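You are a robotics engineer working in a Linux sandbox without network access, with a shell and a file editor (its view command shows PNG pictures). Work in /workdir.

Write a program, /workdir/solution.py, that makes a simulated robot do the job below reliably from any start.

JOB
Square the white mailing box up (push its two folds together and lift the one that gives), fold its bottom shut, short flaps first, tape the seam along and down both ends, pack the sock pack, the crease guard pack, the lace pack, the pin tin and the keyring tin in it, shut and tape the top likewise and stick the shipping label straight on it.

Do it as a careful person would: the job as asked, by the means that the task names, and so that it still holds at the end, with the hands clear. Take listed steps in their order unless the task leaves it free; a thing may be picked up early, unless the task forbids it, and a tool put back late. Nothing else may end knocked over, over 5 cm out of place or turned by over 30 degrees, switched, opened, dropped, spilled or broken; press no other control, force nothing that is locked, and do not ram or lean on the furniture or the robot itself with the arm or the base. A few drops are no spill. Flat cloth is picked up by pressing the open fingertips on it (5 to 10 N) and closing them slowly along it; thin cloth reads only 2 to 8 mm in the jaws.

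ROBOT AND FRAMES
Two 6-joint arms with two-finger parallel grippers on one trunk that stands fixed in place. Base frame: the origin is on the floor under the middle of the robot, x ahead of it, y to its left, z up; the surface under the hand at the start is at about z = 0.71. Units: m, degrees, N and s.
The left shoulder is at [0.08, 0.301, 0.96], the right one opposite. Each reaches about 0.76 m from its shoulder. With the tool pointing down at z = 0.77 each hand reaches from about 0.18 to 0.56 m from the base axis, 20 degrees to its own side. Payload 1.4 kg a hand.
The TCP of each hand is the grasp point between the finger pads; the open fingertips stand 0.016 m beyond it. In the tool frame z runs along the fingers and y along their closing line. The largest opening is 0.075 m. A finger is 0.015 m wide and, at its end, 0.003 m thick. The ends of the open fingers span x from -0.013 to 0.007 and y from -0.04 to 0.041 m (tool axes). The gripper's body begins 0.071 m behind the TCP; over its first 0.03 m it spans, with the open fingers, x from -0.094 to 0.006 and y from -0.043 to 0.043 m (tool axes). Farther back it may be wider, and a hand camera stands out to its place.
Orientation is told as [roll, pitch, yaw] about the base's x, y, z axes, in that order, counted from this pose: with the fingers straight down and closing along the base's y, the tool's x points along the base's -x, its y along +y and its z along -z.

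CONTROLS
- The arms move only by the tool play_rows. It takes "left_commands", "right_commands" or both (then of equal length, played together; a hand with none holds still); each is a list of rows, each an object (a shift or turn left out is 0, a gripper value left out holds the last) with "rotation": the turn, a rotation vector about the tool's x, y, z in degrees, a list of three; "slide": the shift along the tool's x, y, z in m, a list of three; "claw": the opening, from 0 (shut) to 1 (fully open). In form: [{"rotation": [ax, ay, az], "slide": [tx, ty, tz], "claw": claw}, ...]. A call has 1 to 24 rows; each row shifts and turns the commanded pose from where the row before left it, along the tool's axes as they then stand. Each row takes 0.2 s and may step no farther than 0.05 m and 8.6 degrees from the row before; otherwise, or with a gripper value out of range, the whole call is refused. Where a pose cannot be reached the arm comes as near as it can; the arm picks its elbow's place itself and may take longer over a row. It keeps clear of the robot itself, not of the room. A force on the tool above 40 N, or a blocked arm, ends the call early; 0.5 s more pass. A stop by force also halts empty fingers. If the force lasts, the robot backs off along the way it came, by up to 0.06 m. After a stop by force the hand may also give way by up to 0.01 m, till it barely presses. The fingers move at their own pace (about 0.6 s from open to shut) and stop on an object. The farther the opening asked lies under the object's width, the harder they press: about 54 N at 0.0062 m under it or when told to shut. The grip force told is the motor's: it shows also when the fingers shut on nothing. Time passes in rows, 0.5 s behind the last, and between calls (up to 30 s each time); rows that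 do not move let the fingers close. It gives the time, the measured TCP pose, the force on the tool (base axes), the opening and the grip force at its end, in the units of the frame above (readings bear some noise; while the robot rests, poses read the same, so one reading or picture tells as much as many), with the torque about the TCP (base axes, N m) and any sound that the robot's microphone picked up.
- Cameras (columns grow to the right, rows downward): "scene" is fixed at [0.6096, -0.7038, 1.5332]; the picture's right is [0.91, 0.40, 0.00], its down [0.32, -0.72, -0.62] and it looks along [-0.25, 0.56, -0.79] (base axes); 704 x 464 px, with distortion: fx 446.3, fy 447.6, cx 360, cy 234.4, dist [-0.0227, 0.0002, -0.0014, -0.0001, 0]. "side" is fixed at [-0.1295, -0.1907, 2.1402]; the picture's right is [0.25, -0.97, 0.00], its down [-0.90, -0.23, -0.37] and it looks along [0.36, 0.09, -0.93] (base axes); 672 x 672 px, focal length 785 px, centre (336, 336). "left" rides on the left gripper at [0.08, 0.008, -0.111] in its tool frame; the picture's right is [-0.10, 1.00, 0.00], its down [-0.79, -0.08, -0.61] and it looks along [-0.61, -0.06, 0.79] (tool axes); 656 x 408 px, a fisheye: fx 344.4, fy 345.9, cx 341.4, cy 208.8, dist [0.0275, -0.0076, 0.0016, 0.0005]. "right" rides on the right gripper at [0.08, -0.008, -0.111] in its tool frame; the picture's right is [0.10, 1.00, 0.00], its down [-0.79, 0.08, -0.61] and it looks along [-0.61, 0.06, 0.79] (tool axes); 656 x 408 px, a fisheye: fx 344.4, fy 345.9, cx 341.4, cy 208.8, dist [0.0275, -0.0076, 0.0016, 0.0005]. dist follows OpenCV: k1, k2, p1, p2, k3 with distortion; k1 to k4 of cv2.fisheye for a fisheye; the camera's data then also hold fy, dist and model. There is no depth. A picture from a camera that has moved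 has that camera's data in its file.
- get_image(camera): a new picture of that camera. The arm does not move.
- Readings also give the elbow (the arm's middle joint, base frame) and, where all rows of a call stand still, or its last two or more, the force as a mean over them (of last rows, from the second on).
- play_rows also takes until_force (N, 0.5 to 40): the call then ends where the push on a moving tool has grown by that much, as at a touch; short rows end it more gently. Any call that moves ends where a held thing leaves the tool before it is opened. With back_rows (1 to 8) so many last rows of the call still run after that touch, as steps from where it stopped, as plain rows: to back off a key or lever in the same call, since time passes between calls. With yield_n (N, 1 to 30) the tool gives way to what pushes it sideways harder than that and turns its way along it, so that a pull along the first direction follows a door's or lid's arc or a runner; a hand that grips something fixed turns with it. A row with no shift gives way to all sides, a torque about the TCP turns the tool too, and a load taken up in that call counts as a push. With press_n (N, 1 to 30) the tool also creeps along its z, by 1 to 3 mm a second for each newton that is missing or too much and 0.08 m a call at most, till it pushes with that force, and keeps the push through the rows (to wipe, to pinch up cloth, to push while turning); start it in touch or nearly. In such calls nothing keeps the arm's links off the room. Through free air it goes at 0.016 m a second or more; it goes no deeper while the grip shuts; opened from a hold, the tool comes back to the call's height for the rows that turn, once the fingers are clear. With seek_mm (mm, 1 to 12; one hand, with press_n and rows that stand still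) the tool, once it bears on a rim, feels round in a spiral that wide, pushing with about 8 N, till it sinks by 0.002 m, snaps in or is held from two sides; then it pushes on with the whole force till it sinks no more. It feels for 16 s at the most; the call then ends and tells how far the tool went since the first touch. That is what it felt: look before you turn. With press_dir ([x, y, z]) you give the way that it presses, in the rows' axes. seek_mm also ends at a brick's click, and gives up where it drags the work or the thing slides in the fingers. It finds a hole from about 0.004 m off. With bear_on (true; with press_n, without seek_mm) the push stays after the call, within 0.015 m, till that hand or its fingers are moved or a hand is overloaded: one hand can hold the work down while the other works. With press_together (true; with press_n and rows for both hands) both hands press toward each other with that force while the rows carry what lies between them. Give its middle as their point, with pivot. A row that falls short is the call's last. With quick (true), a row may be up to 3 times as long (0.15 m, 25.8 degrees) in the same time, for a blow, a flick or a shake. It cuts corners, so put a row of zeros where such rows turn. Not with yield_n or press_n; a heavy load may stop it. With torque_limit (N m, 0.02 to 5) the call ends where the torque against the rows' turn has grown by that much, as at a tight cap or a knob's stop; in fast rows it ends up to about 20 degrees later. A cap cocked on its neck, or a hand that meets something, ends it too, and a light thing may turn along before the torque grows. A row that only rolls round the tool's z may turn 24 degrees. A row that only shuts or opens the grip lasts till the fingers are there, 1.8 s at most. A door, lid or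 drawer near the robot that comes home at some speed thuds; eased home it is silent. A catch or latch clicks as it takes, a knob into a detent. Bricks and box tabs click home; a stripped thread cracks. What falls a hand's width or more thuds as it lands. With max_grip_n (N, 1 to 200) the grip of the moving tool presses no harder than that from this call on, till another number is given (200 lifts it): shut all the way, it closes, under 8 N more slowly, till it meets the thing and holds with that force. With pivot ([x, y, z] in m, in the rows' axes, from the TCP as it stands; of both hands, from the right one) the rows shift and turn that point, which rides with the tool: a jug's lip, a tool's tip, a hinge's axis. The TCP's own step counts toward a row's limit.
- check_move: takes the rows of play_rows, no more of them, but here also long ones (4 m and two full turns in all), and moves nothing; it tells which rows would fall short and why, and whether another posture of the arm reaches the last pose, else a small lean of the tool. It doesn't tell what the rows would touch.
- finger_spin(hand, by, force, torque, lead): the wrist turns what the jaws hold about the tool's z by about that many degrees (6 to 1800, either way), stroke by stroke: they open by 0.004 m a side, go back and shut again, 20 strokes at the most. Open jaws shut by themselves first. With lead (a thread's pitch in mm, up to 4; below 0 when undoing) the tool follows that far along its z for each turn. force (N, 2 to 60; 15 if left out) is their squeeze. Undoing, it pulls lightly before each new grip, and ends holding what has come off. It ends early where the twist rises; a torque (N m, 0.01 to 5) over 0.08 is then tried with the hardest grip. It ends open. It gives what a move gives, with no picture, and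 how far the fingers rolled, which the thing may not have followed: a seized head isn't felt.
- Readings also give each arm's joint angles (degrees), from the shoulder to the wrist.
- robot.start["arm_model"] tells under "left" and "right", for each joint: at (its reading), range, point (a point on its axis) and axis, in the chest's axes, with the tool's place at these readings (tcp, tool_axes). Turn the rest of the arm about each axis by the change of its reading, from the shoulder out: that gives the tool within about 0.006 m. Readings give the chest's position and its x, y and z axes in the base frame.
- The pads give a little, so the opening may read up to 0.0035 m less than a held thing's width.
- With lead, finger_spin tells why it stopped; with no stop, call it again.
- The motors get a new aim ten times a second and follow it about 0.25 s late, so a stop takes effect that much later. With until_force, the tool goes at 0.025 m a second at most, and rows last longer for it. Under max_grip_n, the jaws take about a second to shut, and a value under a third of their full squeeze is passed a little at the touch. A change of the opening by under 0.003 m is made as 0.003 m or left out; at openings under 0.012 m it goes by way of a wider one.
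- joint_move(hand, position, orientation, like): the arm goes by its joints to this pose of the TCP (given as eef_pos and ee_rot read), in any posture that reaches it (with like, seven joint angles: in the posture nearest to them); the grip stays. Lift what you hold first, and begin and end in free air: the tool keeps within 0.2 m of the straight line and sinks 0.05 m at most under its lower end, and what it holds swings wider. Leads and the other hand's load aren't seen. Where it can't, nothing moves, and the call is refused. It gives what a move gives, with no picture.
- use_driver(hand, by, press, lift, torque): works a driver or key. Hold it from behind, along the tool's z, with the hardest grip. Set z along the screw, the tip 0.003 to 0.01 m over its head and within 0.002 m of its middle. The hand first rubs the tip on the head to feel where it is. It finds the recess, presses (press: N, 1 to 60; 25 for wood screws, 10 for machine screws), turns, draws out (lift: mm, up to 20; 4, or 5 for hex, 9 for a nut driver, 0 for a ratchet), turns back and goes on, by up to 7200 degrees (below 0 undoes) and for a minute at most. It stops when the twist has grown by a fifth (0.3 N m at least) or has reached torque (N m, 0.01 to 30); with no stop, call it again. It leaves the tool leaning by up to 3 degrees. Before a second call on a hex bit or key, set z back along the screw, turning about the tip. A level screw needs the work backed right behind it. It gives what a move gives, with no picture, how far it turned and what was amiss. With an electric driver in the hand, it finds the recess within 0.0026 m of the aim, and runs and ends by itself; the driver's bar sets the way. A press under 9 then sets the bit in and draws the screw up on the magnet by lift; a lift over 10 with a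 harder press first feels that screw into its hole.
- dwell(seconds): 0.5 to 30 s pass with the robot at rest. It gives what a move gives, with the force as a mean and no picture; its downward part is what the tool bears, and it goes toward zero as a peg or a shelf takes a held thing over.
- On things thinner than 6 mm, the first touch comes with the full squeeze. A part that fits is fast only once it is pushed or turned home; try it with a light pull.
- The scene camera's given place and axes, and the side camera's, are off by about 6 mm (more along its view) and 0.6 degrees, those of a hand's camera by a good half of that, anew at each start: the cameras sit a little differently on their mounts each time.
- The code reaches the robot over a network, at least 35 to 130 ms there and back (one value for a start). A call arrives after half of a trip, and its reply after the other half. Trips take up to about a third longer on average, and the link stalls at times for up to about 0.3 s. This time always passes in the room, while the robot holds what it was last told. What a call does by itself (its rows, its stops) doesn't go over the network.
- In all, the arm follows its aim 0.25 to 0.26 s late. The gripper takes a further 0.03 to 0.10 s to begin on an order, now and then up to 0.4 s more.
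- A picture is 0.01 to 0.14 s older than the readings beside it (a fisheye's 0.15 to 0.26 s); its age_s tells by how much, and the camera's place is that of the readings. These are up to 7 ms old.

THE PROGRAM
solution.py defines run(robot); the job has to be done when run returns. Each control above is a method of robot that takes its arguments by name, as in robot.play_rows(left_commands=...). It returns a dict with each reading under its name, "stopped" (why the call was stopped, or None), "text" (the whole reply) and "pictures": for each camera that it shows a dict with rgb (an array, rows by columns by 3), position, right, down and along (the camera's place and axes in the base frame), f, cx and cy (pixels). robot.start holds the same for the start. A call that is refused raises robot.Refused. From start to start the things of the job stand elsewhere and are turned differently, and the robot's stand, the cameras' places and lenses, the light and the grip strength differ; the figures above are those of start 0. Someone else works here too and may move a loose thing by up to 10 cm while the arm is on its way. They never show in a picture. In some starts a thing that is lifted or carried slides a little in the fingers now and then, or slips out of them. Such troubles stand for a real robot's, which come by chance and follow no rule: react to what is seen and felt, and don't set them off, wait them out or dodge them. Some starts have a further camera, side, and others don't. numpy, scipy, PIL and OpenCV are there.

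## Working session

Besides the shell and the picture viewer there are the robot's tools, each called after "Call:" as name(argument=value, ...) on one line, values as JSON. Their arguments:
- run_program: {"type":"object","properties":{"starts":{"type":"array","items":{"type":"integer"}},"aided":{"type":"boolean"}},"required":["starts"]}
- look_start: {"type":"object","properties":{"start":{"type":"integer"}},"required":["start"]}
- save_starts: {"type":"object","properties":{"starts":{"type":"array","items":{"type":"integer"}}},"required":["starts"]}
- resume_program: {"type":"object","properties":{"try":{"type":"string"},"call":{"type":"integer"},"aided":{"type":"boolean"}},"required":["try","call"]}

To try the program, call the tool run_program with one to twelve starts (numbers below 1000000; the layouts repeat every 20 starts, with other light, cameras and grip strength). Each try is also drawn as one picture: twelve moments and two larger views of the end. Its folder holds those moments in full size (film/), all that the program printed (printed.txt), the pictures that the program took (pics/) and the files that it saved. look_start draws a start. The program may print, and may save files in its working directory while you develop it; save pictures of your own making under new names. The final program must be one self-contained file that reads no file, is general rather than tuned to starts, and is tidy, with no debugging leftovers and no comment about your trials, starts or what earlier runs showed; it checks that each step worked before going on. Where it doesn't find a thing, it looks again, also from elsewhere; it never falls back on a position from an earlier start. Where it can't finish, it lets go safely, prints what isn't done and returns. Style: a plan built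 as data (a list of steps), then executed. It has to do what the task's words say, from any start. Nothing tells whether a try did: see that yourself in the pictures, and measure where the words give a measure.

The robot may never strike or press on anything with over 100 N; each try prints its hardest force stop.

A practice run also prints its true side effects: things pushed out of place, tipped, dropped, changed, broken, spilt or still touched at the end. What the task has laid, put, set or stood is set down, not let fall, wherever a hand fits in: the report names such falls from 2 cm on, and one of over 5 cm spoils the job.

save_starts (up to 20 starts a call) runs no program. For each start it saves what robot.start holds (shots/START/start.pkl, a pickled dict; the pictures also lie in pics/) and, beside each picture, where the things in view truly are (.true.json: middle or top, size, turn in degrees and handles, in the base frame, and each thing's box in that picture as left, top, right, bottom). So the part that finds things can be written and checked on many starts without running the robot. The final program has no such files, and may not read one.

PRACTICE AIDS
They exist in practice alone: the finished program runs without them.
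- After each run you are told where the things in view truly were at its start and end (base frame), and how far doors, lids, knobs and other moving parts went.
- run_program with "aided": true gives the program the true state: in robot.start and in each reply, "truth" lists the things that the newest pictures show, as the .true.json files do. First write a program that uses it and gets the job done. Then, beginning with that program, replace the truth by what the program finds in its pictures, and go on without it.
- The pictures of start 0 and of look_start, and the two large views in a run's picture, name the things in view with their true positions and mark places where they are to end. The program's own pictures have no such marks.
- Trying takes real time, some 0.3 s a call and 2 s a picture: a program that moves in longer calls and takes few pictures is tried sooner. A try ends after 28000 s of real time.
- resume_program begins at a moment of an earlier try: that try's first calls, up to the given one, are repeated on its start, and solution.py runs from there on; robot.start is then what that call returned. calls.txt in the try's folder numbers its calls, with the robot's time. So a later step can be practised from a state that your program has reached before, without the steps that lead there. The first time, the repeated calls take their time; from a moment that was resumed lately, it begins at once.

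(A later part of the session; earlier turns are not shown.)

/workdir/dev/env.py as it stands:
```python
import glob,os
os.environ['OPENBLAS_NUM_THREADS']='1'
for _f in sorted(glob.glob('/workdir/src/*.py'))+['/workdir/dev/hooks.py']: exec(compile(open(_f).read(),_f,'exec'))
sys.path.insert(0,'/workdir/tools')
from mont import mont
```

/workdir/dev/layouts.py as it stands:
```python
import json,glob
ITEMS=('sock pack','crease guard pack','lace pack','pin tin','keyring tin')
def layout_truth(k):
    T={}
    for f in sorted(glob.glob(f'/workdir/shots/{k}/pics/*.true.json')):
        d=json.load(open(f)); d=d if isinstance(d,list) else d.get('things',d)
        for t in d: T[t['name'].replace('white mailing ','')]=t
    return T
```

```bash
cd /workdir; cat src/90_plan.py src/50_moves.py
```

```text
# ---------------------------------------------------------------- the plan

class Step(NamedTuple):
    """An aim, the action that reaches it, the look that follows, the test of what was seen, and what must hold before."""
    aim: str
    act: Callable
    look: Callable
    reached: Callable
    needs: tuple = ()
    tries: int = 4


def look_at_box(bench):
    find(bench, 'box')


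def look_at_gun(bench):
    if not bench.holder(GUN):
        find(bench, GUN)


def look_at_item(name, bench):
    if bench.holder(name):
        put_item_back(bench)
    find(bench, name)


GUN_HOME = Step('put the tape gun back', return_gun, look_at_gun, gun_is_home)
GUN_READY = Step('take the tape gun', fetch_gun, look_at_gun, lambda bench: bench.holder(GUN) == 'left')
BETWEEN_HANDS = Step('push the box between the hands', push_box, look_at_box, box_is_between_hands)
IN_PLACE = Step('set the box on the work spot', shift_box, look_at_box, box_is_placed, (GUN_HOME, BETWEEN_HANDS))
FLAT_IN_PLACE = Step('draw the flat box to the work spot', drag_box, look_at_box, flat_box_is_placed)
LABEL_READY = Step('take the label', take_label, look_at_label, lambda bench: bench.holder('label'))


def turning(aim, reached):
    return Step(aim, roll_box, look_at_box, reached, (BETWEEN_HANDS,), tries=5)


def taping_steps(end, *before):
    long_flaps = Step(f'fold the long {end} flaps', fold_long_flaps, look_at_box, partial(flaps_are_past, LONG_SIDES, 42), (IN_PLACE, *before))
    tack = Step(f'tack the {end} flaps down', tack_seam, look_at_box, partial(flaps_are_past, LONG_SIDES, 82), (IN_PLACE, GUN_READY))
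    return [long_flaps, tack, Step(f'tape the {end} seam', tape_seam, look_at_box, lambda bench: bench.taped, (tack, IN_PLACE, GUN_READY)), GUN_HOME]


PLAN = [
    Step('find the things on the table', survey_table, lambda bench: None, lambda bench: bench.homes, tries=2),
    Step('square the box up', square_box, look_at_box, box_is_square, (FLAT_IN_PLACE,), tries=7),
    turning('turn the box bottom up', lambda bench: bench.box.top[2] < -0.9),
    Step('fold the short bottom flaps', partial(fold_short_flaps, OVER_BEND), look_at_box, partial(flaps_are_past, SHORT_SIDES, 84), (IN_PLACE,)),
    *taping_steps('bottom'),
    turning('tip the box on its side', lambda bench: bench.box.top[2] > -0.5),
    turning('turn the box top up', lambda bench: bench.box.top[2] > 0.9),
    *(Step(f'pack the {name}', partial(pack, name), partial(look_at_item, name), partial(is_packed, name), (IN_PLACE,), tries=5) for name in GOODS),
    Step('fold the short top flaps', partial(fold_short_flaps, 105.0), look_at_box,
         lambda bench: flaps_are_past([RIGHT], 84, bench) and flaps_are_past([LEFT], 50, bench), (IN_PLACE,)),
    Step('tuck the far flap over the short ones', tuck_far_flap, look_at_box, partial(flaps_are_past, [FAR], 20), (IN_PLACE,)),
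    *taping_steps('top'),
    Step('stick the label on', stick_label, look_at_label, lambda bench: bench.labelled, (IN_PLACE, LABEL_READY), tries=3),
]


def achieve(bench, step):
    """Act and look until the step's aim is seen to be reached."""
    for attempt in range(step.tries):
        if step.reached(bench):
            return
        for need in step.needs:
            achieve(bench, need)
        bench.attempt = attempt
        begin(bench, step.aim) #DEV
        try:
            step.act(bench)
        except Failed as trouble:
            print(f'{step.aim}: {trouble}')
            bench.back_off()
        step.look(bench)
    if not step.reached(bench):
        raise Failed(f'could not {step.aim}')


def clear_hands(bench):
    """Set down what the hands still hold, and take them away from the work."""
    for attempt in range(2):
        with suppress(Failed):
            if attempt:
                bench.back_off()
            if bench.holder(GUN):
                return_gun(bench)
            if bench.loads['left']:
                put_item_back(bench)
            bench.retire()
            return


def run(robot):
    bench = Bench(Body(robot))
    for done, step in enumerate(PLAN):
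        try:
            achieve(bench, step)
        except (Failed, robot.Refused) as trouble:
            print(f'Stopped: {trouble}. Not done: {"; ".join(rest.aim for rest in PLAN[done:])}.')
            break
    clear_hands(bench)


# ---------------------------------------------------------------- the workplace and free moves in it

GUN, FEEDER, BOARDS = 'tape gun', 'label feeder', ('prize board', 'work board')


class Load(NamedTuple):
    """A thing in a hand. The hand's grip, balls that fill the thing, and its two points are told in its own axes."""
    name: str
    grip: Pose
    width: float
    balls: np.ndarray
    weight: float = 0.0
    centre: np.ndarray = 0 * Z
    contact: np.ndarray = 0 * Z


class Bench:
    """The robot with what it knows of its workplace."""

    def __init__(self, body):
        self.body = body
        self.things = {}
        self.homes = {}
        self.loads = dict.fromkeys(HANDS)
        self.taped = self.labelled = False
        self.attempt = 0

    @property
    def box(self):
        return self.things['box']

    @box.setter
    def box(self, box):
        self.things['box'] = box

    def holder(self, name):
        return next((hand for hand, load in self.loads.items() if load and load.name == name), None)

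    def load(self, hand, load):
        """From now on the hand carries this load, or none."""
        arm = self.body.arms[hand]
        target, self.loads[hand] = arm.target, load
        arm.carried, arm.contact = ([(load.grip.inverse()(load.centre), -load.weight * Z)], load.grip.inverse()(load.contact)) if load else ([], TIP)
        arm.goal = arm.solve(target, arm.push)[:6]

    def obstacles(self, *without):
        return ROBOT_BLOCKS + [block for name, thing in self.things.items() if name not in without and not self.holder(name) for block in thing.blocks()]

    def balls(self, hand, q=None, width=None):
        """The arm with what it holds, where it stands unless joint angles are given."""
        arm, load = self.body.arms[hand], self.loads[hand]
        held = load and np.column_stack([load.grip.inverse()(load.balls[:, :3]), load.balls[:, 3]])
        return arm_balls(arm, arm.goal if q is None else q, arm.width if width is None else width, held)

    def route(self, hand, goal, other):
        """A free path of joint angles to `goal`, straight or by way of two detours."""
        start, blocks = self.body.arms[hand].goal, self.obstacles()
        share = np.linspace(0, 1, 31)
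        tents = np.array([np.interp(share, (0, 1 / 3, 2 / 3, 1), peak) for peak in ((0, 1, 0, 0), (0, 0, 1, 0))]).T

        def paths(detours):
            return start + share[:, None] * (goal - start) + tents @ detours.reshape(-1, 2, 6)

        def room(q):
            balls = self.balls(hand, q)
            return np.minimum(balls.clear_of(blocks), balls.apart_from(other) - 0.01)

        first, last = room(np.array([start, goal])) - 0.002
        wanted = np.minimum(0.025, np.minimum(first + 0.06 * share, last + 0.06 * (1 - share)))

        def score(detours):
            q = paths(detours)
            lack = np.maximum(wanted - room(q), np.maximum(-1.5 - joint_margin(q), 0) / 100).clip(0).max(axis=1)
            return -lack - np.abs(detours).mean(axis=1) * 1e-4

        detours = np.zeros(12)
        if score(detours[None])[0] < 0:
            span = np.tile(vec(35, 40, 50, 50, 40, 40), 2)
            detours, best = search(score, -span, span, count=120)
            if best < -0.014:
                raise Failed(f'the {hand} hand finds no free way')
        path = paths(detours)[0]
        effort = np.cumsum(np.r_[0, np.max(np.abs(np.diff(path, axis=0)) / JOINT_PACE, axis=1) + 1e-6])
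        at = np.linspace(0, effort[-1], int(np.ceil(effort[-1])) + 1)[1:]
        return np.column_stack([np.interp(at, effort, column) for column in path.T] + [0 * at] * 3)

    def travel(self, targets, **options):
        """Bring the hands to poses in free air, together where they stay apart."""
        body = self.body
        goals = {hand: body.states(hand, [pose])[0, :6] for hand, pose in targets.items()}
        standing = {hand: self.balls(hand) for hand in HANDS}
        order = sorted(goals, key=lambda hand: -self.balls(hand, goals[hand]).apart_from(standing[OTHER[hand]]))
        paths = {}
        for hand in order:
            paths[hand] = self.route(hand, goals[hand], standing[OTHER[hand]])
            standing[hand] = self.balls(hand, goals[hand])
        turns = [{hand: path} for hand, path in paths.items()]
        if len(paths) == 2:
            left, right = (self.balls(hand, stretched([body.arms[hand].state, *paths[hand]], 30)[:, :6]) for hand in HANDS)
            if left.apart_from(right).min() > min(0.04, standing['left'].apart_from(standing['right']) - 0.002):
                turns = [paths]
        for moves in turns:
            if not body.play(moves, **options):
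                raise Failed(f'a move through free air was stopped: {body.interrupted}')

    def retire(self, hands=HANDS):
        self.travel({hand: placed(hand, *REST) for hand in hands})

    def keep_hold(self, hand):
        """Fails if the fingers show that they no longer have the load."""
        load = self.loads[hand]
        if abs(self.body.arms[hand].width - load.width + 0.001) > 0.006:
            self.load(hand, None)
            raise Failed(f'the {load.name} is not in the {hand} hand')

    def back_off(self):
        """Get the hands out of whatever they touch, keeping what they carry."""
        body = self.body
        for hand, arm in body.arms.items():
            with suppress(Failed):
                if self.loads[hand]:
                    self.keep_hold(hand)
            body.stay([hand], claw=None if self.loads[hand] else max(arm.width + 0.012, 0.03), rest=3)
        for hand in HANDS:
            back = Z if self.loads[hand] else unit(0.3 * Z - body.goal(hand).axis(2))
            for distance in 0.05, 0.025:
                with suppress(Failed):
                    if self.balls(hand).clear_of(self.obstacles()) < 0.04:
                        body.withdraw({hand: distance * back})

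    def posture(self, hand, poses, boxes, axes, freedom, width=0.0, others=None):
        """The tool axes that leave the arm most room in `poses(axes)`, a pose for each of some states of the box.

        They differ from `axes` by no more than the angles of `freedom` about the tool's y, x and z."""
        arm, room = self.body.arms[hand], self.obstacles('box')
        scenes = [box.blocks() for box in boxes]
        others = self.balls(OTHER[hand]) if others is None else others

        def turned(rows):
            return axes @ ry(rows[..., 0]) @ rx(rows[..., 1]) @ rz(rows[..., 2])

        def score(rows):
            q = arm.roughly(poses(turned(rows)[:, None]))
            balls = self.balls(hand, q, width)
            rest = balls.without_tips()
            own = np.stack([Balls(rest.centres[:, k], rest.radii).clear_of(scene) for k, scene in enumerate(scenes)], axis=1)
            margins = joint_margin(q) / 12, rest.clear_of(room) / 0.02, own / 0.008, balls.apart_from(others) / 0.025
            return np.minimum(np.min(np.broadcast_arrays(*margins), axis=(0, 2)), 1) - np.hypot(rows[:, 0], rows[:, 1]) / 100 - np.abs(rows[:, 2]) / 1000

        best, margin = search(score, -np.array(freedom), freedom, count=100)
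        note('posture', hand, best.round(), margin) #DEV
        if margin < -0.8:
            raise Failed(f'the {hand} hand finds no posture for its work')
        return turned(best)
```

```bash
cd /workdir; cat dev/sim.py dev/t2.py dev/hooks.py
```

```text
# offline perfect robot on any layout
exec(open('/workdir/dev/env.py').read()); exec(open('/workdir/dev/layouts.py').read())
class Nominal:
    offsets=np.zeros(6); base=Pose()
    def __init__(s,h): s.hand=h
W={}; CUR={}
def low(k,v): W[k]=min(W.get(k,999),float(np.min(v)))
LIM={'j':4,'k':5,'r':5,'a':5}
def report():
    s=' '.join('%s %.0f'%kv for kv in sorted(W.items()) if kv[1]<LIM[kv[0][0]]); W.clear(); return s
_play=Body.play; _commands=Body.commands
def play(s,goals,claw=None,**kw):
    b=CUR['b']; count=max(len(x) for x in goals.values()); B={}; aim=DEV.get('aim','')
    if claw is not None:
        for h in goals: s.arms[h].width=s.robot.w[h]=s.robot.stop(h,claw[h] if isinstance(claw,dict) else claw)
    for h,a in s.arms.items():
        q=stretched([a.state,*goals.get(h,[a.state])],count)[:,:6]; B[h]=b.balls(h,q)
        if h in goals:
            skip=['box','table']+[n for n in b.things if n in aim or (n==FEEDER and 'label' in aim)]
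            own=arm_balls(a,q,a.width); low('j'+h[0],joint_margin(q))
            for n,t in b.things.items():
                if n not in skip and not b.holder(n): low('r'+h[0]+':'+n.split()[0],1000*(B[h] if 'pack' not in aim and 'gun' not in aim else own).without_tips().clear_of(t.blocks()))
    if 'gun' not in aim: low('apart',1000*B['left'].apart_from(B['right']))
    return _play(s,goals,claw,**kw)
def commands(s,h,st):
    out=_commands(s,h,st); P=Pose([p.p for p in out],np.array([p.R for p in out]))
    low('k'+h[0],1000*arm_balls(Nominal(h),inverse(h,P),s.arms[h].width).clear_of(ROBOT_BLOCKS)); return out
Body.play=play; Body.commands=commands
class Dry:
    Refused=KeyError
    def __init__(s,bench): s.b=bench; s.t=0; s.w={h:0.075 for h in HANDS}; s.n=0; bench.body.robot=s
    def stop(s,h,w):
        aim=DEV.get('aim',''); l=s.b.loads[h]
        if l: return max(w,l.width-.001)
        if 'gun' in aim: return max(w,.022)
        for n,g in GOODS.items():
            if n in aim: return max(w,g.size[1]-.001)
        return w
    def reply(s):
        r={'stopped':None,'heard':'rip snap'}; s.n+=1
        for h,a in s.b.body.arms.items():
            P=forward(h,a.goal); e=Rotation.from_matrix(P.R@np.diag([-1.,1,-1])).as_euler('xyz',degrees=True)
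            r.update({h+'_eef_pos':P.p,h+'_ee_rot':e,h+'_joint angles':np.insert(a.goal,2,0),h+'_width':s.w[h],h+'_ft_force':-a.push,h+'_ft_torque':0*Z})
        return r
    def play_rows(s,**kw): s.t+=0.6+0.2*max(len(kw.get(h+'_commands',[])) for h in HANDS); return s.reply()
    def dwell(s,seconds): s.t+=seconds; return s.reply()
_tg=[0]
def tip_gap(body): _tg[0]-=0.003; return _tg[0]
def glance(*a): return []
def layout(k):
    T=layout_truth(k); L=T['shipping label']; lab=Pose(L['centre'],rz(L['yaw']+90))
    a=np.array([(.445,.37,0),(.35,.375,0),(.26,.38,0),(.405,.25,0),(.29,.255,0)])-(.35,.325,0); have=[i for i,n in enumerate(ITEMS) if n in T]
    bb=np.array([T[ITEMS[i]]['centre'] for i in have])*(1,1,0); a=a[have]; a0,b0=a-a.mean(0),bb-bb.mean(0)
    yaw=angle_of((a0*b0).sum(),cross(a0,b0)[:,2].sum()); board=Pose(bb.mean(0)-rz(yaw)@a.mean(0)+.713*Z,rz(yaw))
    sh=np.round(((lab.p[:2]-(.37,-.512))+(board.p[:2]-(.35,.325)))/2/.05)*.05
    mk=lambda P,yaw,size=None:dict(centre=P,yaw=yaw,size=size); y=L['yaw']
    T.update({'prize board':mk(board.p,yaw-90,(.25,.3,.006)),'tan work board':mk(lab((-.005,.072,-.078)),y,(.29,.35,.006)),'red tape gun':mk(lab((-.007,.147,-.046)),y+90),
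              'mailing box leaflet':mk(vec(.603+sh[0],.03+sh[1],.843),-90)})
    T.update(EXTRA.get(k,{}))
    return {n:true_thing(n,T) for n in ALL()}
EXTRA=pload('/workdir/dev/extra.pkl') if os.path.exists('/workdir/dev/extra.pkl') else {}
class DryEyes:
    def __init__(s,things): s.things=things
    def survey_table(s,b): b.things.update(s.things); b.homes={n:t.pose for n,t in s.things.items()}
    def find(s,b,name):
        d=directions_for(b,name)
        if name=='box' and 'seam' in DEV['aim']: d={h:(112*SIDE[h],35) for h in HANDS}
        look_over(b,b.things[name].points(),d)
        if name=='box':
            b.taped='seam' in DEV['aim']
            if 'tack' in DEV['aim']: b.box=b.box.folded(SHORT_SIDES,90.)
    def confirm(s,b,name): pass
    def look_at_label(s,b): b.labelled='stick' in DEV['aim']
def new_bench(things):
    start=pickle.load(open('/workdir/shots/0/start.pkl','rb'))
    class R: pass
    r=R(); r.start=start; body=Body(r)
    for h,a in body.arms.items():
        a.mount=a.reading.inverse()@View(h,start['pictures'][h]).pose; a.goal=a.solve(placed(h,*REST))[:6]; a.q=a.goal; a.aim=forward(h,a.goal)
    b=CUR['b']=Bench(body); Dry(b); DEV.update(eyes=DryEyes(things),aim=''); W.clear(); return b
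OUT=[]
def begin(b,aim):
    r=report()
    if r: OUT.append('%s: %s'%(DEV['aim'],r))
    DEV['aim']=aim; CUR['acts']=CUR.get('acts',[])+[aim]
def note(*a,look=0,cams=0,verbose=0):
    if a[0] in('clamp','posture','packing','meet') and a[-1]<0.1 or CUR.get('talk'): OUT.append('   %s| '%DEV['aim']+' '.join(map(fmt,a)))
def dry_job(things,first=None,last=None,b=None):
    b=b or new_bench(things); OUT.clear(); CUR['acts']=[]; aims=[st.aim for st in PLAN]; index=lambda t:next(i for i,a in enumerate(aims) if t in a)
    for st in PLAN[index(first) if first else 0:index(last)+1 if last else None]:
        try: achieve(b,st._replace(tries=1))
        except Failed as e: OUT.append('STOPPED %s'%e); break
    begin(b,'end'); return b
exec(open('/workdir/dev/sim.py').read())
for k in map(int,sys.argv[1:]):
    t=time.process_time(); th=layout(k); b=dry_job(th); s=work_spot(b); f=flat_spot(b)
    print('== %d'%k,'flat %.3f %.3f %.0f'%(*f.p[:2],heading(f.axis(0))),'spot %.3f %.3f %.0f'%(*s.p[:2],heading(s.axis(0))),'robot %.0f s, %d calls, cpu %.0f'%(b.body.robot.t,b.body.robot.n,time.process_time()-t),[a.split()[0] for a in CUR['acts'] if a.split()[0] in('draw','push','set')]); print('\n'.join(OUT),flush=True)

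# ================= DEV ONLY
import os,sys,pickle,time,glob,json,traceback
np.set_printoptions(precision=3,suppress=True,linewidth=200)
_G=globals()
class _P(pickle.Pickler):
    def persistent_id(s,o):
        if isinstance(o,type) and _G.get(o.__name__) is o and o.__module__==_P.__module__: return o.__name__
class _U(pickle.Unpickler):
    def persistent_load(s,n): return _G[n]
def pdump(o,f):
    with open(f,'wb') as h: _P(h).dump(o)
def pload(f):
    with open(f,'rb') as h: return _U(h).load()
class Spy:
    def __init__(s,robot):
        s.r=robot; s.start=robot.start; s.Refused=robot.Refused; s.last=robot.start; s.truth={}; s.n=0; s.note(robot.start); s.body=None; s.extra={}
        s.log='/workdir/state/%d_%d.log'%(time.time(),os.getpid())
    def __reduce__(s): return (dict,())
    def note(s,r):
        for t in r.get('truth') or []: s.truth[t['name'].replace('white mailing ','')]=t
    def __getattr__(s,name):
        f=getattr(s.r,name)
        def g(**kw):
            r=f(**kw); s.note(r); s.n+=1
            if 'time' in r:
                s.last=r
                if s.body is not None: s.dump()
            ex={k:v for k,v in r.items() if not(k.endswith(('_eef_pos','_ee_rot','_ft_force','_ft_torque','_width','_grip_force','_joint angles','_elbow','_mean force')) or k in('stopped','text','time','truth','pictures','chest position','chest axes','taken') or 'allow a turn' in k or (k,str(v))==('heard','rip') or k=='stops so far')}
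            if ex or r.get('stopped'): print('  !!',s.n,r.get('time'),name,ex,r.get('stopped'))
            return r
        return g
    def dump(s):
        import io
        b=io.BytesIO(); _P(b).dump((s.body,s.extra)); r=s.last
        with open(s.log,'ab') as h: pickle.dump((np.r_[r['left_eef_pos'],r['right_eef_pos']],r['time'],s.n,b.getvalue()),h)
def load_state(spy):
    import io
    best=None; here=np.r_[spy.start['left_eef_pos'],spy.start['right_eef_pos']]
    for f in sorted(glob.glob('/workdir/state/*.log'))[::-1][:60]:
        with open(f,'rb') as h:
            while True:
                try: p,t,n,b=pickle.load(h)
                except Exception: break
                d=np.abs(p-here).max()+abs(t-spy.start['time'])*1e-3
                if best is None or d<=best[0]-(0 if best[3]==f else 1e-9): best=(d,n,b,f)
        if best and best[0]<3e-4: break
    if best is None or best[0]>0.008: body,extra,n=pload(glob.glob('/workdir/state/*_t64.pkl')[0])[0],{},41; assert abs(spy.start['time']-64)<1,best and best[0]
    else: body,extra=_U(io.BytesIO(best[2])).load(); n=best[1]
    body.sounds=[]; body.robot=spy; spy.n=n; spy.body=body; spy.extra=extra
    for a in body.arms.values(): a.read(spy.start)
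    print('== RESUMED',n); return body,extra
def crop(v,c,half=60,s=5,g=0.7,step=10):
    x0,y0=int(c[0]-half),int(c[1]-half)
    M=np.array([[s,0,-x0*s],[0,s,-y0*s]],float)
    im=cv2.warpAffine(cv2.cvtColor(v.rgb,cv2.COLOR_RGB2BGR),M,(2*half*s,2*half*s),flags=cv2.INTER_CUBIC); im=(255*(im/255.)**g).astype(np.uint8)
    for k in range(-(-x0//step)*step,x0+2*half,step): cv2.line(im,((k-x0)*s,0),((k-x0)*s,6),(0,255,255)); k%(2*step) or cv2.putText(im,str(k),((k-x0)*s-12,18),0,0.4,(0,255,255))
    for k in range(-(-y0//step)*step,y0+2*half,step): cv2.line(im,(0,(k-y0)*s),(6,(k-y0)*s),(0,255,255)); k%(2*step) or cv2.putText(im,str(k),(8,(k-y0)*s+4),0,0.4,(0,255,255))
    return im,(lambda p:tuple(np.round((np.array(p)-[x0,y0])*s).astype(int).tolist()))
def tri(obs):
    A=np.zeros((3,3));b=np.zeros(3)
    for v,px in obs:
        r=v.pose.R@v.bearings(np.array(px,float)); P=np.eye(3)-np.outer(r,r); A+=P; b+=P@v.pose.p
    p=np.linalg.solve(A,b); return p,[np.linalg.norm(v.project(p)-px).round(1) for v,px in obs]
SIDES={'left':(1,0),'right':(-1,0),'front':(0,-1),'back':(0,1)}
def truth_box(T,guess=None,say=True):
    T={k:t for k,t in T.items()}; obs=[]; box=Box(Pose())
    for n in ('box right wall','box left wall'):
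        if n in T: box.corner=180-T[n]['now']
    if 'box back wall' in T: box.corner=T['box back wall']['now']
    if guess is not None: box.flaps=dict(guess.flaps)
    for n,sd in SIDES.items():
        k='box' if n=='front' else f'box {n} wall'
        if k in T: obs.append((box.wall(sd)[0](CARD/2*Y),T[k]['centre']))
        for e,en in ((-1,'bottom'),(1,'top')):
            k=f'box {n} {en} flap'
            if k in T: box.flaps[sd,e]=T[k]['now']; obs.append((box.flap(sd,e)((0,0,FLAP/2)),T[k]['centre']))
    a,b=(np.array(v) for v in zip(*obs)); r,rs=Rotation.align_vectors(b-b.mean(0),a-a.mean(0)); R=r.as_matrix()
    box.pose=Pose(b.mean(0)-R@a.mean(0),R)
    if say: print('   box',box.pose.p,'u',R[:,0].round(2),'w',R[:,2].round(2),'yaw %.1f corner %.1f'%(heading(R[:,0]),box.corner),'fit mm %.1f/%d'%(np.abs(box.pose(a)-b).max()*1000,len(a)),*[e+':'+','.join('%.0f'%box.flaps[sd,k] for sd in SIDES.values()) for e,k in(('B',-1),('T',1))])
    return box

DEV={}
def fmt(a):
    if isinstance(a,(float,np.floating)): return '%.4g'%a
    return str(a)
def note(*a,look=0,cams=('scene',),verbose=0):
    if 'spy' not in DEV or verbose>DEV.get('v',0): return
    print('   ',*map(fmt,a),flush=True)
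    if look: glance(DEV['bench'])
def contacts(tag): pass
def begin(bench,aim):
    DEV['aim']=aim
    if 'spy' in DEV: mark(bench.body,aim.replace(' ','_')+'#%d'%bench.attempt)
def mark(body,tag): body.robot.dump(); print('== MARK',tag,'call',body.robot.n,'time',body.robot.last['time'],'cpu %.0f'%time.process_time(),flush=True)
LEAFLET_PARTS0=[Block(Pose(R=ry(32))@Pose((0.05,0,0.15)),(0.1,0.42,0.3))]
def true_thing(name,T,belief=None):
    """what the truth says, in the program's terms"""
    flat=lambda t,turn_by:Pose(t['centre'],rz(t['yaw']+turn_by))
    if name=='box':
        b=truth_box(T,say=False); sx=np.sign(b.pose.R[1,0]); sz=belief.top_end if belief else 1; sy=sx*sz
        o=Box(b.pose@Pose(R=np.diag([sx,sy,sz])),90+sz*(b.corner-90)); o.top_end=sz; names={v:k for k,v in SIDES.items()}
        for (side,end) in o.flaps:
            k=((int(sx*side[0]),int(sy*side[1])),int(sz*end))
            o.flaps[side,end]=b.flaps[k] if 'box %s %s flap'%(names[k[0]],'top' if k[1]>0 else 'bottom') in T or not belief else belief.flaps[side,end]
        return o.upright()
    if name==GUN: return Thing(flat(T['red tape gun'],0)@Pose((.0366,.0099,0)),GUN_PARTS)
    if name==FEEDER: return Thing(flat(T['shipping label'],90) if 'shipping label' in T and abs(T['shipping label']['centre'][2]-.791)<.003 else flat(T['label feeder'],90)@Pose((-.026,0,.038)),FEEDER_PARTS)
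    if name in GOODS: return Item(flat(T[name],0),GOODS[name].size,GOODS[name].round)
    if name in BOARDS:
        t=T['prize board' if name==BOARDS[0] else 'tan work board']; return Thing(flat(t,0),[Block(Pose(),t['size'])])
    foot=flat(T['mailing box leaflet'],90)@Pose((-.103,0,-.133))
    if name=='leaflet': return Thing(foot,LEAFLET_PARTS0)
    return Thing(Pose((foot.p[0]-.34,0,TABLE)),[block_between((0,-1,-.1),(1,1,0))])
ALL=lambda:('box',GUN,FEEDER,*GOODS,*BOARDS,'leaflet','table')
def brief(name,t):
    s='%s %.3f %.3f %.3f yaw %.1f'%(name,*t.pose.p,heading(t.pose.axis(0)))
    if name=='box': s+=' cor %.0f top %s '%(t.corner,t.top.round(1))+' '.join(','.join('%.0f'%t.flaps[sd,e] for sd in SHORT_SIDES+LONG_SIDES) for e in(1,-1))
    return s
def directions_for(bench,name):
    if name=='box': return {h:(125*SIDE[h],48) for h in HANDS if not bench.loads[h]}
    if name in GOODS: return {'left':(160,85 if is_packed(name,bench) else 70)}
    return {'right':(170,62)}
class TrueEyes:
    """stand-in for perception: takes the same pictures, believes the truth"""
    def fresh(s): DEV['spy'].truth={}
    def T(s): return DEV['spy'].truth
    def record(s,kind,name,bench,views,true):
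        meta=[{k:v for k,v in vars(w).items() if k!='rgb'} for w in views]
        with open('looks.log','ab') as h: _P(h).dump(dict(kind=kind,name=name,aim=DEV.get('aim'),views=meta,things=dict(bench.things),loads=dict(bench.loads),arms=bench.body.arms,true=true,T=dict(s.T()),time=DEV['spy'].last['time']))
    def survey_table(s,bench):
        views=survey(bench.body)+[bench.body.look('scene')]
        true={n:true_thing(n,s.T()) for n in ALL()}; s.record('survey',None,bench,views,true)
        bench.things.update(true); bench.homes={n:t.pose for n,t in true.items()}
        note(*[brief(n,true[n]) for n in ('box','leaflet',*BOARDS,GUN)])
    def seen(s,bench,name):
        try: return true_thing(name,s.T(),bench.things[name])
        except Exception as e: note('no truth for',name,repr(e)); return None
    def find(s,bench,name):
        s.fresh(); d=directions_for(bench,name)
        if name=='box' and 'seam' in DEV['aim']: d={h:(112*SIDE[h],35) for h in HANDS}
        views=look_over(bench,bench.things[name].points(),d); t=s.seen(bench,name); s.record('find',name,bench,views,t)
        if t: note('found',brief(name,t),'off %.0f mm %.1f deg'%tuple(np.array(t.pose.gap(bench.things[name].pose))*(1000,1)) if name!='box' or t.top_end==bench.box.top_end else ''); bench.things[name]=t
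        if name=='box': bench.taped='seam' in DEV['aim'] and DEV.get('cut')==DEV['aim']
    def confirm(s,bench,name):
        s.fresh(); bench.body.stay(HANDS,rest=1); views=glance(bench); t=s.seen(bench,name); s.record('confirm',name,bench,views,t)
        if t and (np.linalg.norm(t.pose.p-bench.things[name].pose.p)>0.006 or (not getattr(t,'round',0) and abs(wrap(heading(t.pose.axis(0))-heading(bench.things[name].pose.axis(0)),180))>3)):
            note('moved',brief(name,t)); bench.things[name]=t; raise Failed(f'the {name} has been moved')
    def look_at_label(s,bench):
        if 'stick' in DEV['aim']:
            s.find(bench,'box'); t=s.T().get('shipping label')
            if t: p=bench.box.pose.inverse()(t['centre'])-DECK*Z; note('label',(p*1000).round(),wrap(t['yaw']-heading(bench.box.pose.axis(0))+90,180),t['tilt']); bench.labelled=abs(p[2])<.004
        else: s.fresh(); s.record('label',None,bench,glance(bench),None)
_look=Body.look
def _counted(s,name):
    v=_look(s,name); v.index=DEV['pics']=DEV.get('pics',-1)+1; v.state={h:(a.goal.copy(),a.width) for h,a in s.arms.items()}; return v
Body.look=_counted
_tape=tape_seam
def _tape_seam(bench): _tape(bench); DEV['cut']=DEV['aim']
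PLAN=[st._replace(act=_tape_seam) if st.act is _tape else st for st in PLAN]
def play_plan(robot,first=None,last=None,eyes=TrueEyes):
    spy=Spy(robot); aims=[st.aim for st in PLAN]; index=lambda t:next(i for i,a in enumerate(aims) if t in a)
    if robot.start['time']>0.5: body,extra=load_state(spy); bench=extra['bench']; i0=index(first) if first else extra['step']
    else: body=spy.body=Body(spy); bench=spy.extra['bench']=Bench(body); i0=0
    DEV.update(spy=spy,bench=bench,eyes=eyes(),aim='')
    for i in range(i0,index(last)+1 if last else len(PLAN)):
        spy.extra['step']=i
        try: achieve(bench,PLAN[i])
        except Failed as e: print('STOPPED',e); mark(body,'stopped'); return
    if not last: clear_hands(bench)
    mark(body,'end')
def offline(run_dir,call):
    import io
    t=float([l for l in open(run_dir+'/calls.txt') if l.split()[0]==str(call)][0].split()[1])
    for f in sorted(glob.glob('/workdir/state/*.log'))[::-1]:
        with open(f,'rb') as h:
            while True:
                try: p,tt,n,b=pickle.load(h)
                except Exception: break
                if abs(n-call)<90 and abs(tt-t)<0.051: return _U(io.BytesIO(b)).load()[1]['bench']
```

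```bash
cd /workdir; cat src/30_body.py src/40_room.py src/52_sight.py
```

```text
# ---------------------------------------------------------------- moving and looking

def straight(start, end, step=0.03, swing=6.0, least=1):
    """Poses along a straight line, without the first."""
    distance, angle = start.gap(end)
    count = int(np.ceil(max(distance / step, angle / swing, least, 1)))
    return [start.toward(end, i / count) for i in range(1, count + 1)]


def stretched(path, count):
    """A path of joint angles spread over `count` rows, without its first point."""
    path = np.array(path)
    at = np.linspace(0, len(path) - 1, count + 1)[1:]
    return np.column_stack([np.interp(at, np.arange(len(path)), column) for column in path.T])


class Body:
    """Both arms and all cameras. Poses given to it are true poses; it allows for friction and load."""

    def __init__(self, robot):
        self.robot = robot
        self.arms = {hand: Arm(hand, robot.start) for hand in HANDS}
        self.fixed = {name: View(name, data).pose for name, data in robot.start['pictures'].items() if name not in HANDS}
        self.lenses = {hand: View(hand, robot.start['pictures'][hand]) for hand in HANDS}
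        self.interrupted = None
        self.heard = ''

    def call(self, control, **arguments):
        reply = getattr(self.robot, control)(**arguments)
        for arm in self.arms.values():
            arm.read(reply)
        self.heard = str(reply.get('heard'))
        return reply

    def pose(self, hand):
        return self.arms[hand].pose

    def goal(self, hand):
        return self.arms[hand].target

    def commands(self, hand, states):
        """Motor poses that bring the arm through states, a row each. The slow wrist joints are led."""
        arm, out = self.arms[hand], []
        pace = np.gradient(np.vstack([arm.goal, states[:, :6]]), axis=0)[1:]
        pace[-1] = 0
        for q, push, lead in zip(states[:, :6], states[:, 6:], np.clip(pace * JOINT_LAG, -4, 4)):
            arm.slide = np.clip(arm.slide + (q - arm.goal) / 0.3, -1, 1)
            arm.goal, arm.push = q, push
            motors = q + lead + DEAD_BAND * arm.slide - arm.load(q, push) / STIFFNESS + arm.trim
            out.append(forward(hand, np.clip(motors, JOINT_LOW, JOINT_HIGH)))
        return out

    def play(self, goals, claw=None, rest=0, **options):
        """Run states, a row each, on one or both arms. False if the robot cut the move short."""
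        count = max(len(path) for path in goals.values())
        goals = {hand: stretched([self.arms[hand].state, *path], count) for hand, path in goals.items()}
        parts = np.array_split(np.arange(count), int(np.ceil((count + rest) / 22)))
        for part in parts:
            rows = self.rows({hand: path[part] for hand, path in goals.items()})
            for hand in rows:
                rows[hand] += [{} for _ in range(rest if part is parts[-1] else 0)]
                if claw is not None:
                    rows[hand][0]['claw'] = float(np.clip((claw[hand] if isinstance(claw, dict) else claw) / 0.075, 0, 1))
            if not self.send(rows, **options):
                return False
        return True

    def rows(self, goals):
        aims = {hand: [self.arms[hand].aim] + self.commands(hand, path) for hand, path in goals.items()}
        rows = {hand: [] for hand in goals}
        for steps in zip(*(zip(a, a[1:]) for a in aims.values())):
            gaps = [start.gap(end) for start, end in steps]
            parts = max(1, *(int(np.ceil(max(distance / 0.048, angle / 8.4))) for distance, angle in gaps))
            for hand, (start, end) in zip(aims, steps):
                between = [start.toward(end, k / parts) for k in range(parts)] + [end]
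                for before, after in zip(between, between[1:]):
                    change = before.inverse() @ after
                    rows[hand].append({'slide': change.p.tolist(), 'rotation': turn_vector(change.R).tolist()})
                self.arms[hand].aim = end
        return rows

    def send(self, rows, **options):
        for first in range(0, max(map(len, rows.values())), 24):
            reply = self.call('play_rows', **{h + '_commands': r[first:first + 24] for h, r in rows.items()}, **options)
            short = [f'{key}: {value}' for key, value in reply.items() if 'out of reach' in key or 'short' in key]
            if reply['stopped'] or short:
                self.interrupted = reply['stopped'] or short[0]
                for hand in rows:
                    self.take_up(hand)
                return False
        return True

    def must(self, finished):
        if not finished:
            raise Failed(f'a move was cut short ({self.interrupted})')

    def take_up(self, hand):
        """Make the robot's commanded pose known again after it changed it by itself."""
        arm = self.arms[hand]
        reply = self.call('dwell', seconds=0.5)
        arm.aim, arm.goal, arm.push, arm.trim, arm.slide = arm.reading, arm.q, np.zeros(3), np.zeros(6), np.zeros(6)
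        try:
            self.call('joint_move', hand=hand, position=list(reply[hand + '_eef_pos']),
                      orientation=list(reply[hand + '_ee_rot']), like=list(reply[hand + '_joint angles']))
        except self.robot.Refused:
            pass

    def states(self, hand, poses, push=(0, 0, 0)):
        """The arm's states for poses and for one force, or a force for each pose."""
        poses = list(poses)
        states = np.array([self.arms[hand].solve(*pair) for pair in zip(poses, np.broadcast_to(push, (len(poses), 3)))])
        if joint_margin(states[:, :6]).min() < -1.5:
            raise Failed(f'the {hand} hand cannot reach where it has to go')
        return states

    def follow(self, paths, push={}, **options):
        """Run tool poses, a row each."""
        return self.play({hand: self.states(hand, poses, push.get(hand, 0 * Z)) for hand, poses in paths.items()}, **options)

    def move(self, targets, push={}, step=0.03, swing=6.0, **options):
        """Straight lines to the targets, on which the pushes change evenly to the given ones."""
        change = max(np.linalg.norm(push.get(hand, 0 * Z) - self.arms[hand].push) for hand in targets)
        paths = {hand: straight(self.goal(hand), pose, step, swing, change / 3) for hand, pose in targets.items()}
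        ramps = {hand: stretched([self.arms[hand].push, push.get(hand, 0 * Z)], len(path)) for hand, path in paths.items()}
        return self.follow(paths, ramps, **options)

    def swing(self, targets, **options):
        """To the targets with every joint turning evenly."""
        paths = {}
        for hand, pose in targets.items():
            start, end = self.arms[hand].state, self.states(hand, [pose])[0]
            paths[hand] = stretched([start, end], max(1, int(np.ceil(np.max(np.abs(end - start)[:6] / JOINT_PACE)))))
        return self.play(paths, **options)

    def withdraw(self, shifts, **options):
        """Ease off what the hands push, then move them away."""
        self.move({hand: self.goal(hand) for hand in shifts})
        return self.move({hand: self.goal(hand).shifted(shift) for hand, shift in shifts.items()}, step=0.01, **options)

    def stay(self, hands, **options):
        return self.play({hand: [self.arms[hand].state] for hand in hands}, **options)

    def settle(self, hands, within=0.0015, tries=4):
        """Correct the commands until the joints stand at their goals. True if they do."""
        self.stay(hands, rest=1)
        for _ in range(tries):
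            off = []
            for hand in hands:
                arm = self.arms[hand]
                distance, angle = forward(hand, arm.goal).gap(arm.reading)
                if distance > within or angle > 400 * within:
                    miss = np.clip(arm.goal - arm.q, -6, 6)
                    fix = np.abs(miss) > 0.15
                    arm.trim = arm.trim + 0.85 * miss * fix
                    arm.slide = np.where(fix, np.sign(miss), arm.slide)
                    off.append(hand)
            if not off:
                return True
            self.stay(off, rest=2)
        return False

    def grip(self, hands, width, force=200):
        self.stay(hands, claw=width, rest=4, max_grip_n=force)

    def look(self, name):
        view = View(name, self.robot.get_image(camera=name)['pictures'][name])
        if name in self.fixed:
            view.pose = self.fixed[name]
        elif self.arms[name].mount is not None:
            view.pose = self.pose(name) @ self.arms[name].mount
        return view


def placed(hand, x, y, z, roll=0.0, pitch=0.0, yaw=0.0):
    """A pose given for the left hand, mirrored for the right one."""
    s = SIDE[hand]
    return Pose((x, s * y, z), tool_axes(s * roll, pitch, s * yaw))


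OUTER_VIEWS = [(0.30, 0.42, 0.98, 0, 0, 0), (0.38, 0.44, 0.91, 0, 10, -55), (0.30, 0.32, 0.92, -40, -15, -30),
               (0.39, 0.36, 0.90, 10, 8, 25), (0.33, 0.36, 1.08, 0, -45, -25)]
INNER_VIEWS = [(0.30, 0.10, 0.98, 0, 0, 0), (0.33, 0.05, 0.91, -5, 0, -85), (0.33, 0.24, 0.98, 35, -25, 10),
               (0.35, 0.10, 0.90, 5, 0, 35), (0.30, 0.12, 0.95, -35, -10, 10)]
REST = (0.27, 0.45, 0.99, 0, -5, -15)


def survey(body):
    """Photograph the table from many postures and calibrate the arms by it. Gives the pictures."""
    shots = []
    body.swing({hand: placed(hand, *REST) for hand in HANDS}, claw=0.075)
    for inner in HANDS:
        for near, far in zip(INNER_VIEWS, OUTER_VIEWS):
            body.swing({inner: placed(inner, *near), OTHER[inner]: placed(OTHER[inner], *far)}, rest=5)
            for hand, arm in body.arms.items():
                shots.append((body.look(hand), arm.link_angles(), arm.reading))
        body.swing({hand: placed(hand, *REST) for hand in HANDS})
    calibrate(body.arms, shots)
    return [view for view, _, _ in shots]


# ---------------------------------------------------------------- shapes of the box, the arms and the room

CARD = 0.0035
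LENGTH, WIDTH, HEIGHT, FLAP = 0.24, 0.17, 0.101, 0.0865
LEFT, RIGHT, NEAR, FAR = (1, 0), (-1, 0), (0, 1), (0, -1)
SHORT_SIDES, LONG_SIDES = (LEFT, RIGHT), (NEAR, FAR)
DECK = (HEIGHT + CARD) / 2


class Block:
    def __init__(self, pose, size):
        self.pose, self.half = pose, np.array(size, float) / 2

    def moved(self, pose):
        return Block(pose @ self.pose, 2 * self.half)

    def points(self, spacing=0.03):
        counts = 2 + (2 * self.half / spacing).astype(int)
        return self.pose(triple(*np.meshgrid(*map(np.linspace, -self.half, self.half, counts))).reshape(-1, 3))


def block_between(low, high):
    return Block(Pose((np.array(low) + high) / 2), np.array(high) - low)


def distances(blocks, points):
    """Signed distance of each point from the nearest block."""
    nearest = np.ones(points.shape[:-1])
    for block in blocks:
        beyond = np.abs((points - block.pose.p) @ block.pose.R) - block.half
        x, y, z = np.moveaxis(beyond, -1, 0)
        outside = np.sqrt(np.maximum(x, 0) ** 2 + np.maximum(y, 0) ** 2 + np.maximum(z, 0) ** 2)
        nearest = np.minimum(nearest, outside + np.minimum(np.maximum(np.maximum(x, y), z), 0))
    return nearest


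class Thing:
    """Something rigid: its pose, and blocks in its own axes that fill it."""

    def __init__(self, pose, parts):
        self.pose, self.parts = pose, parts

    def at(self, pose):
        other = copy(self)
        other.pose = pose
        return other

    def blocks(self):
        return [part.moved(self.pose) for part in self.parts]

    def points(self):
        return np.vstack([block.points() for block in self.blocks()])


class Box(Thing):
    """The mailing box. Its pose lies in its middle, with x along the length and z through the open ends.

    A side is (±1, 0) for a short wall and (0, ±1) for a long one; an end is -1 or 1, along z.
    `corner` is the angle between the walls, and a flap's angle is 0 when it is straight and 90 when it is shut."""

    def __init__(self, pose, corner=90.0):
        super().__init__(pose, [])
        self.corner, self.top_end = corner, 1
        self.flaps = {(side, end): 0.0 for side in SHORT_SIDES + LONG_SIDES for end in (-1, 1)}

    @property
    def top(self):
        """The direction in which the top of the box points."""
        return self.top_end * self.pose.axis(2)

    def folded(self, sides, angle, end=1):
        other = copy(self)
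        other.flaps = {**self.flaps, **{(side, end): angle for side in sides}}
        return other

    def upright(self):
        """The same box, told with its z up if it stands on its head."""
        if self.pose.R[2, 2] > -0.7:
            return self
        other = Box(self.pose @ Pose(R=rx(180)), 180 - self.corner)
        other.flaps = {(side, end): self.flaps[(side[0], -side[1]), -end] for side, end in self.flaps}
        other.top_end = -self.top_end
        return other

    def wall(self, side):
        """The middle of a wall's inner face, with x along the wall and y outward; its length and its height."""
        across = vec(cos(self.corner), sin(self.corner), 0)
        along = across * side[0] if side[0] else -X * side[1]
        centre = side[0] * LENGTH / 2 * X + side[1] * WIDTH / 2 * across
        frame = Pose(centre, np.column_stack([-along, cross(Z, -along), Z]))
        return self.pose @ frame, WIDTH if side[0] else LENGTH, HEIGHT - 2 * CARD * abs(side[0])

    def flap(self, side, end, angle=None):
        """The middle of a flap's crease, with x along the crease, y outward and z toward the flap's edge."""
        frame, _, height = self.wall(side)
        angle = self.flaps[side, end] if angle is None else angle
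        return frame @ Pose((0, CARD / 2, end * height / 2), ry(90 - 90 * end) @ rx(angle))

    def blocks(self):
        out = []
        for side in SHORT_SIDES + LONG_SIDES:
            frame, length, height = self.wall(side)
            out.append(Block(frame @ Pose(CARD / 2 * Y), (length, CARD, height)))
            out += [Block(self.flap(side, end) @ Pose(FLAP / 2 * Z), (length, CARD, FLAP)) for end in (-1, 1)]
        return out


ROBOT_BLOCKS = [block_between((-0.2, -0.433, 0.782), (0.168, 0.433, 0.858)), block_between((-0.2, -0.08, 0.7), (0.08, 0.08, 1.7)),
                *(Block(Pose(shoulder(hand) - 0.03 * Z), (0.13, 0.13, 0.15)) for hand in HANDS)]
# Balls that fill the hand, as x, y, z in the tool's axes and a radius; a finger's y counts from its pad.
FINGER_BALLS = np.array([(-0.009, 0.001, 0.012, 0.004), (0.003, 0.001, 0.012, 0.004), (-0.014, 0.005, -0.006, 0.006),
                         (0.002, 0.005, -0.006, 0.006), (-0.027, 0.01, -0.03, 0.01), (-0.002, 0.01, -0.03, 0.01),
                         (-0.073, 0.017, -0.06, 0.014), (-0.04, 0.017, -0.06, 0.014), (-0.006, 0.017, -0.06, 0.014)])
HAND_BALLS = np.array([(x, y, -0.085, 0.016) for x in (-0.08, -0.044, -0.008) for y in (-0.03, 0.03)]
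                      + [(-0.044, 0, z, 0.033) for z in (-0.11, -0.14, -0.175)] + [(0.025, 0, -0.11, 0.012), (0.08, 0, -0.111, 0.023)])
TIP_BALLS = 8


class Balls:
    """Balls that fill a thing: their centres, for one or many of its poses, and their radii."""

    def __init__(self, centres, radii):
        self.centres, self.radii = centres, radii

    def without_tips(self):
        return Balls(self.centres[..., TIP_BALLS:, :], self.radii[TIP_BALLS:])

    def seen_from(self, pose):
        back = pose.inverse()
        return Balls(self.centres @ np.swapaxes(back.R, -1, -2) + back.p[..., None, :], self.radii)

    def clear_of(self, blocks):
        return np.min(distances(blocks, self.centres) - self.radii, axis=-1)

    def apart_from(self, other):
        a, b = self.centres, other.centres
        squares = dot(a, a)[..., None] + dot(b, b)[..., None, :] - 2 * a @ np.swapaxes(b, -1, -2)
        return np.min(np.sqrt(np.maximum(squares, 0)) - self.radii[:, None] - other.radii, axis=(-1, -2))


def arm_balls(arm, q, width, held=None):
    """An arm from the fingertips to the elbow, with the balls of a held thing (tool axes and radius)."""
    tool, points, axes = chain(arm.hand, q + arm.offsets)
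    fingers = np.repeat(FINGER_BALLS + (0, width / 2, 0, 0), 2, axis=0)
    fingers[::2, 1] *= -1
    hand = np.vstack([fingers, HAND_BALLS] + ([] if held is None else [held]))
    elbow, wrist, neck = (points[..., k:k + 1, :] for k in (2, 3, 4))
    centres = np.concatenate([hand[:, :3] @ np.swapaxes(tool.R, -1, -2) + tool.p[..., None, :],
                              neck + 0.066 * SIDE[arm.hand] * axes[..., 4:5, :], (neck + wrist) / 2,
                              wrist + np.linspace(0, 1, 6)[:, None] * (elbow - wrist)], axis=-2)
    return Balls(centres @ arm.base.R.T + arm.base.p, np.concatenate([hand[:, 3], [0.04, 0.04], np.full(6, 0.046)]))


def touching(point, inward, R, width=0.0):
    """The tool pose whose fingertips, centred on a point of a surface, just touch that surface."""
    reach = 0.01 * np.abs(dot(R[..., 0], inward)) + (width / 2 + 0.003) * np.abs(dot(R[..., 1], inward))
    return Pose(point - rotated(R, TIP) - times(reach, inward), R)


def search(score, low, high, count=500, rounds=7):
    """The parameters between low and high with the best score, and that score. score takes rows of parameters."""
    random = np.random.default_rng(0)
    low, high = np.array(low, float), np.array(high, float)
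    tried = random.uniform(low, high, (3 * count, len(low)))
    scores = score(tried)
    for k in range(rounds):
        best = np.argsort(-scores)[:max(3, 24 >> k)]
        fresh = tried[random.choice(best, count)] + random.normal(size=(count, len(low))) * (high - low) * 0.12 * 0.68 ** k
        fresh = np.clip(fresh, low, high)
        tried, scores = np.vstack([tried[best], fresh]), np.concatenate([scores[best], score(fresh)])
    return tried[np.argmax(scores)], scores.max()


# ---------------------------------------------------------------- looking at things

def viewpoint(bench, hand, points, azimuth, elevation, others):
    """A free pose from which the hand's camera sees most of the points, from about this direction."""
    arm, lens, blocks = bench.body.arms[hand], bench.body.lenses[hand], bench.obstacles()
    centre = (points.min(axis=0) + points.max(axis=0)) / 2
    distance = 0.14 + 1.2 * np.linalg.norm(points - centre, axis=1).max()
    mask = lens.open_mask().astype(np.float32) / 255

    def cameras(rows):
        around, above, farther, roll, across, down = np.moveaxis(rows, -1, 0)
        back = rz(azimuth + around) @ ry(-elevation - above)
        return Pose(centre + times(distance + farther, back[..., 0]), back @ ry(-90) @ rz(roll) @ ry(across) @ rx(down))

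    def score(rows):
        camera = cameras(rows[:, None])
        q = arm.roughly(camera[:, 0] @ arm.mount.inverse())
        balls = bench.balls(hand, q, 0.075)
        room = np.min([joint_margin(q) / 8, balls.clear_of(blocks) / 0.045, balls.apart_from(others) / 0.06], axis=0)
        seen = sample(mask, lens.pixels(camera.inverse()(points))).mean(axis=1)
        return 2 * np.minimum(room, 1) + seen - np.abs(rows[:, :3]) @ vec(0.004, 0.006, 1.5) - np.abs(q - arm.goal).max(axis=1) / 1000

    high = vec(50, 25, 0.08, 180, 35, 25)
    best, quality = search(score, -high, high, count=200)
    note('viewpoint', hand, best.round(2), quality, verbose=1) #DEV
    if quality < 1:
        raise Failed(f'the {hand} hand finds no place to look from')
    return cameras(best) @ arm.mount.inverse()


def look_over(bench, points, directions):
    """Bring hands to where they see the points from their directions (azimuth, elevation), and take pictures."""
    points, targets = points[::1 + len(points) // 60], {}
    standing = {hand: bench.balls(hand) for hand in HANDS}
    for hand, direction in directions.items():
        other = OTHER[hand]
        idle = bench.balls(other, bench.body.arms[other].roughly(placed(other, *REST)))
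        targets[hand] = viewpoint(bench, hand, points, *direction, idle if other in directions and other not in targets else standing[other])
        standing[hand] = bench.balls(hand, bench.body.arms[hand].roughly(targets[hand]))
    bench.travel(targets, claw={hand: 0 if bench.loads[hand] else 0.075 for hand in targets}, rest=3)
    return glance(bench, [*directions])


def glance(bench, hands=HANDS):
    return [bench.body.look(name) for name in (*hands, 'scene')]
```

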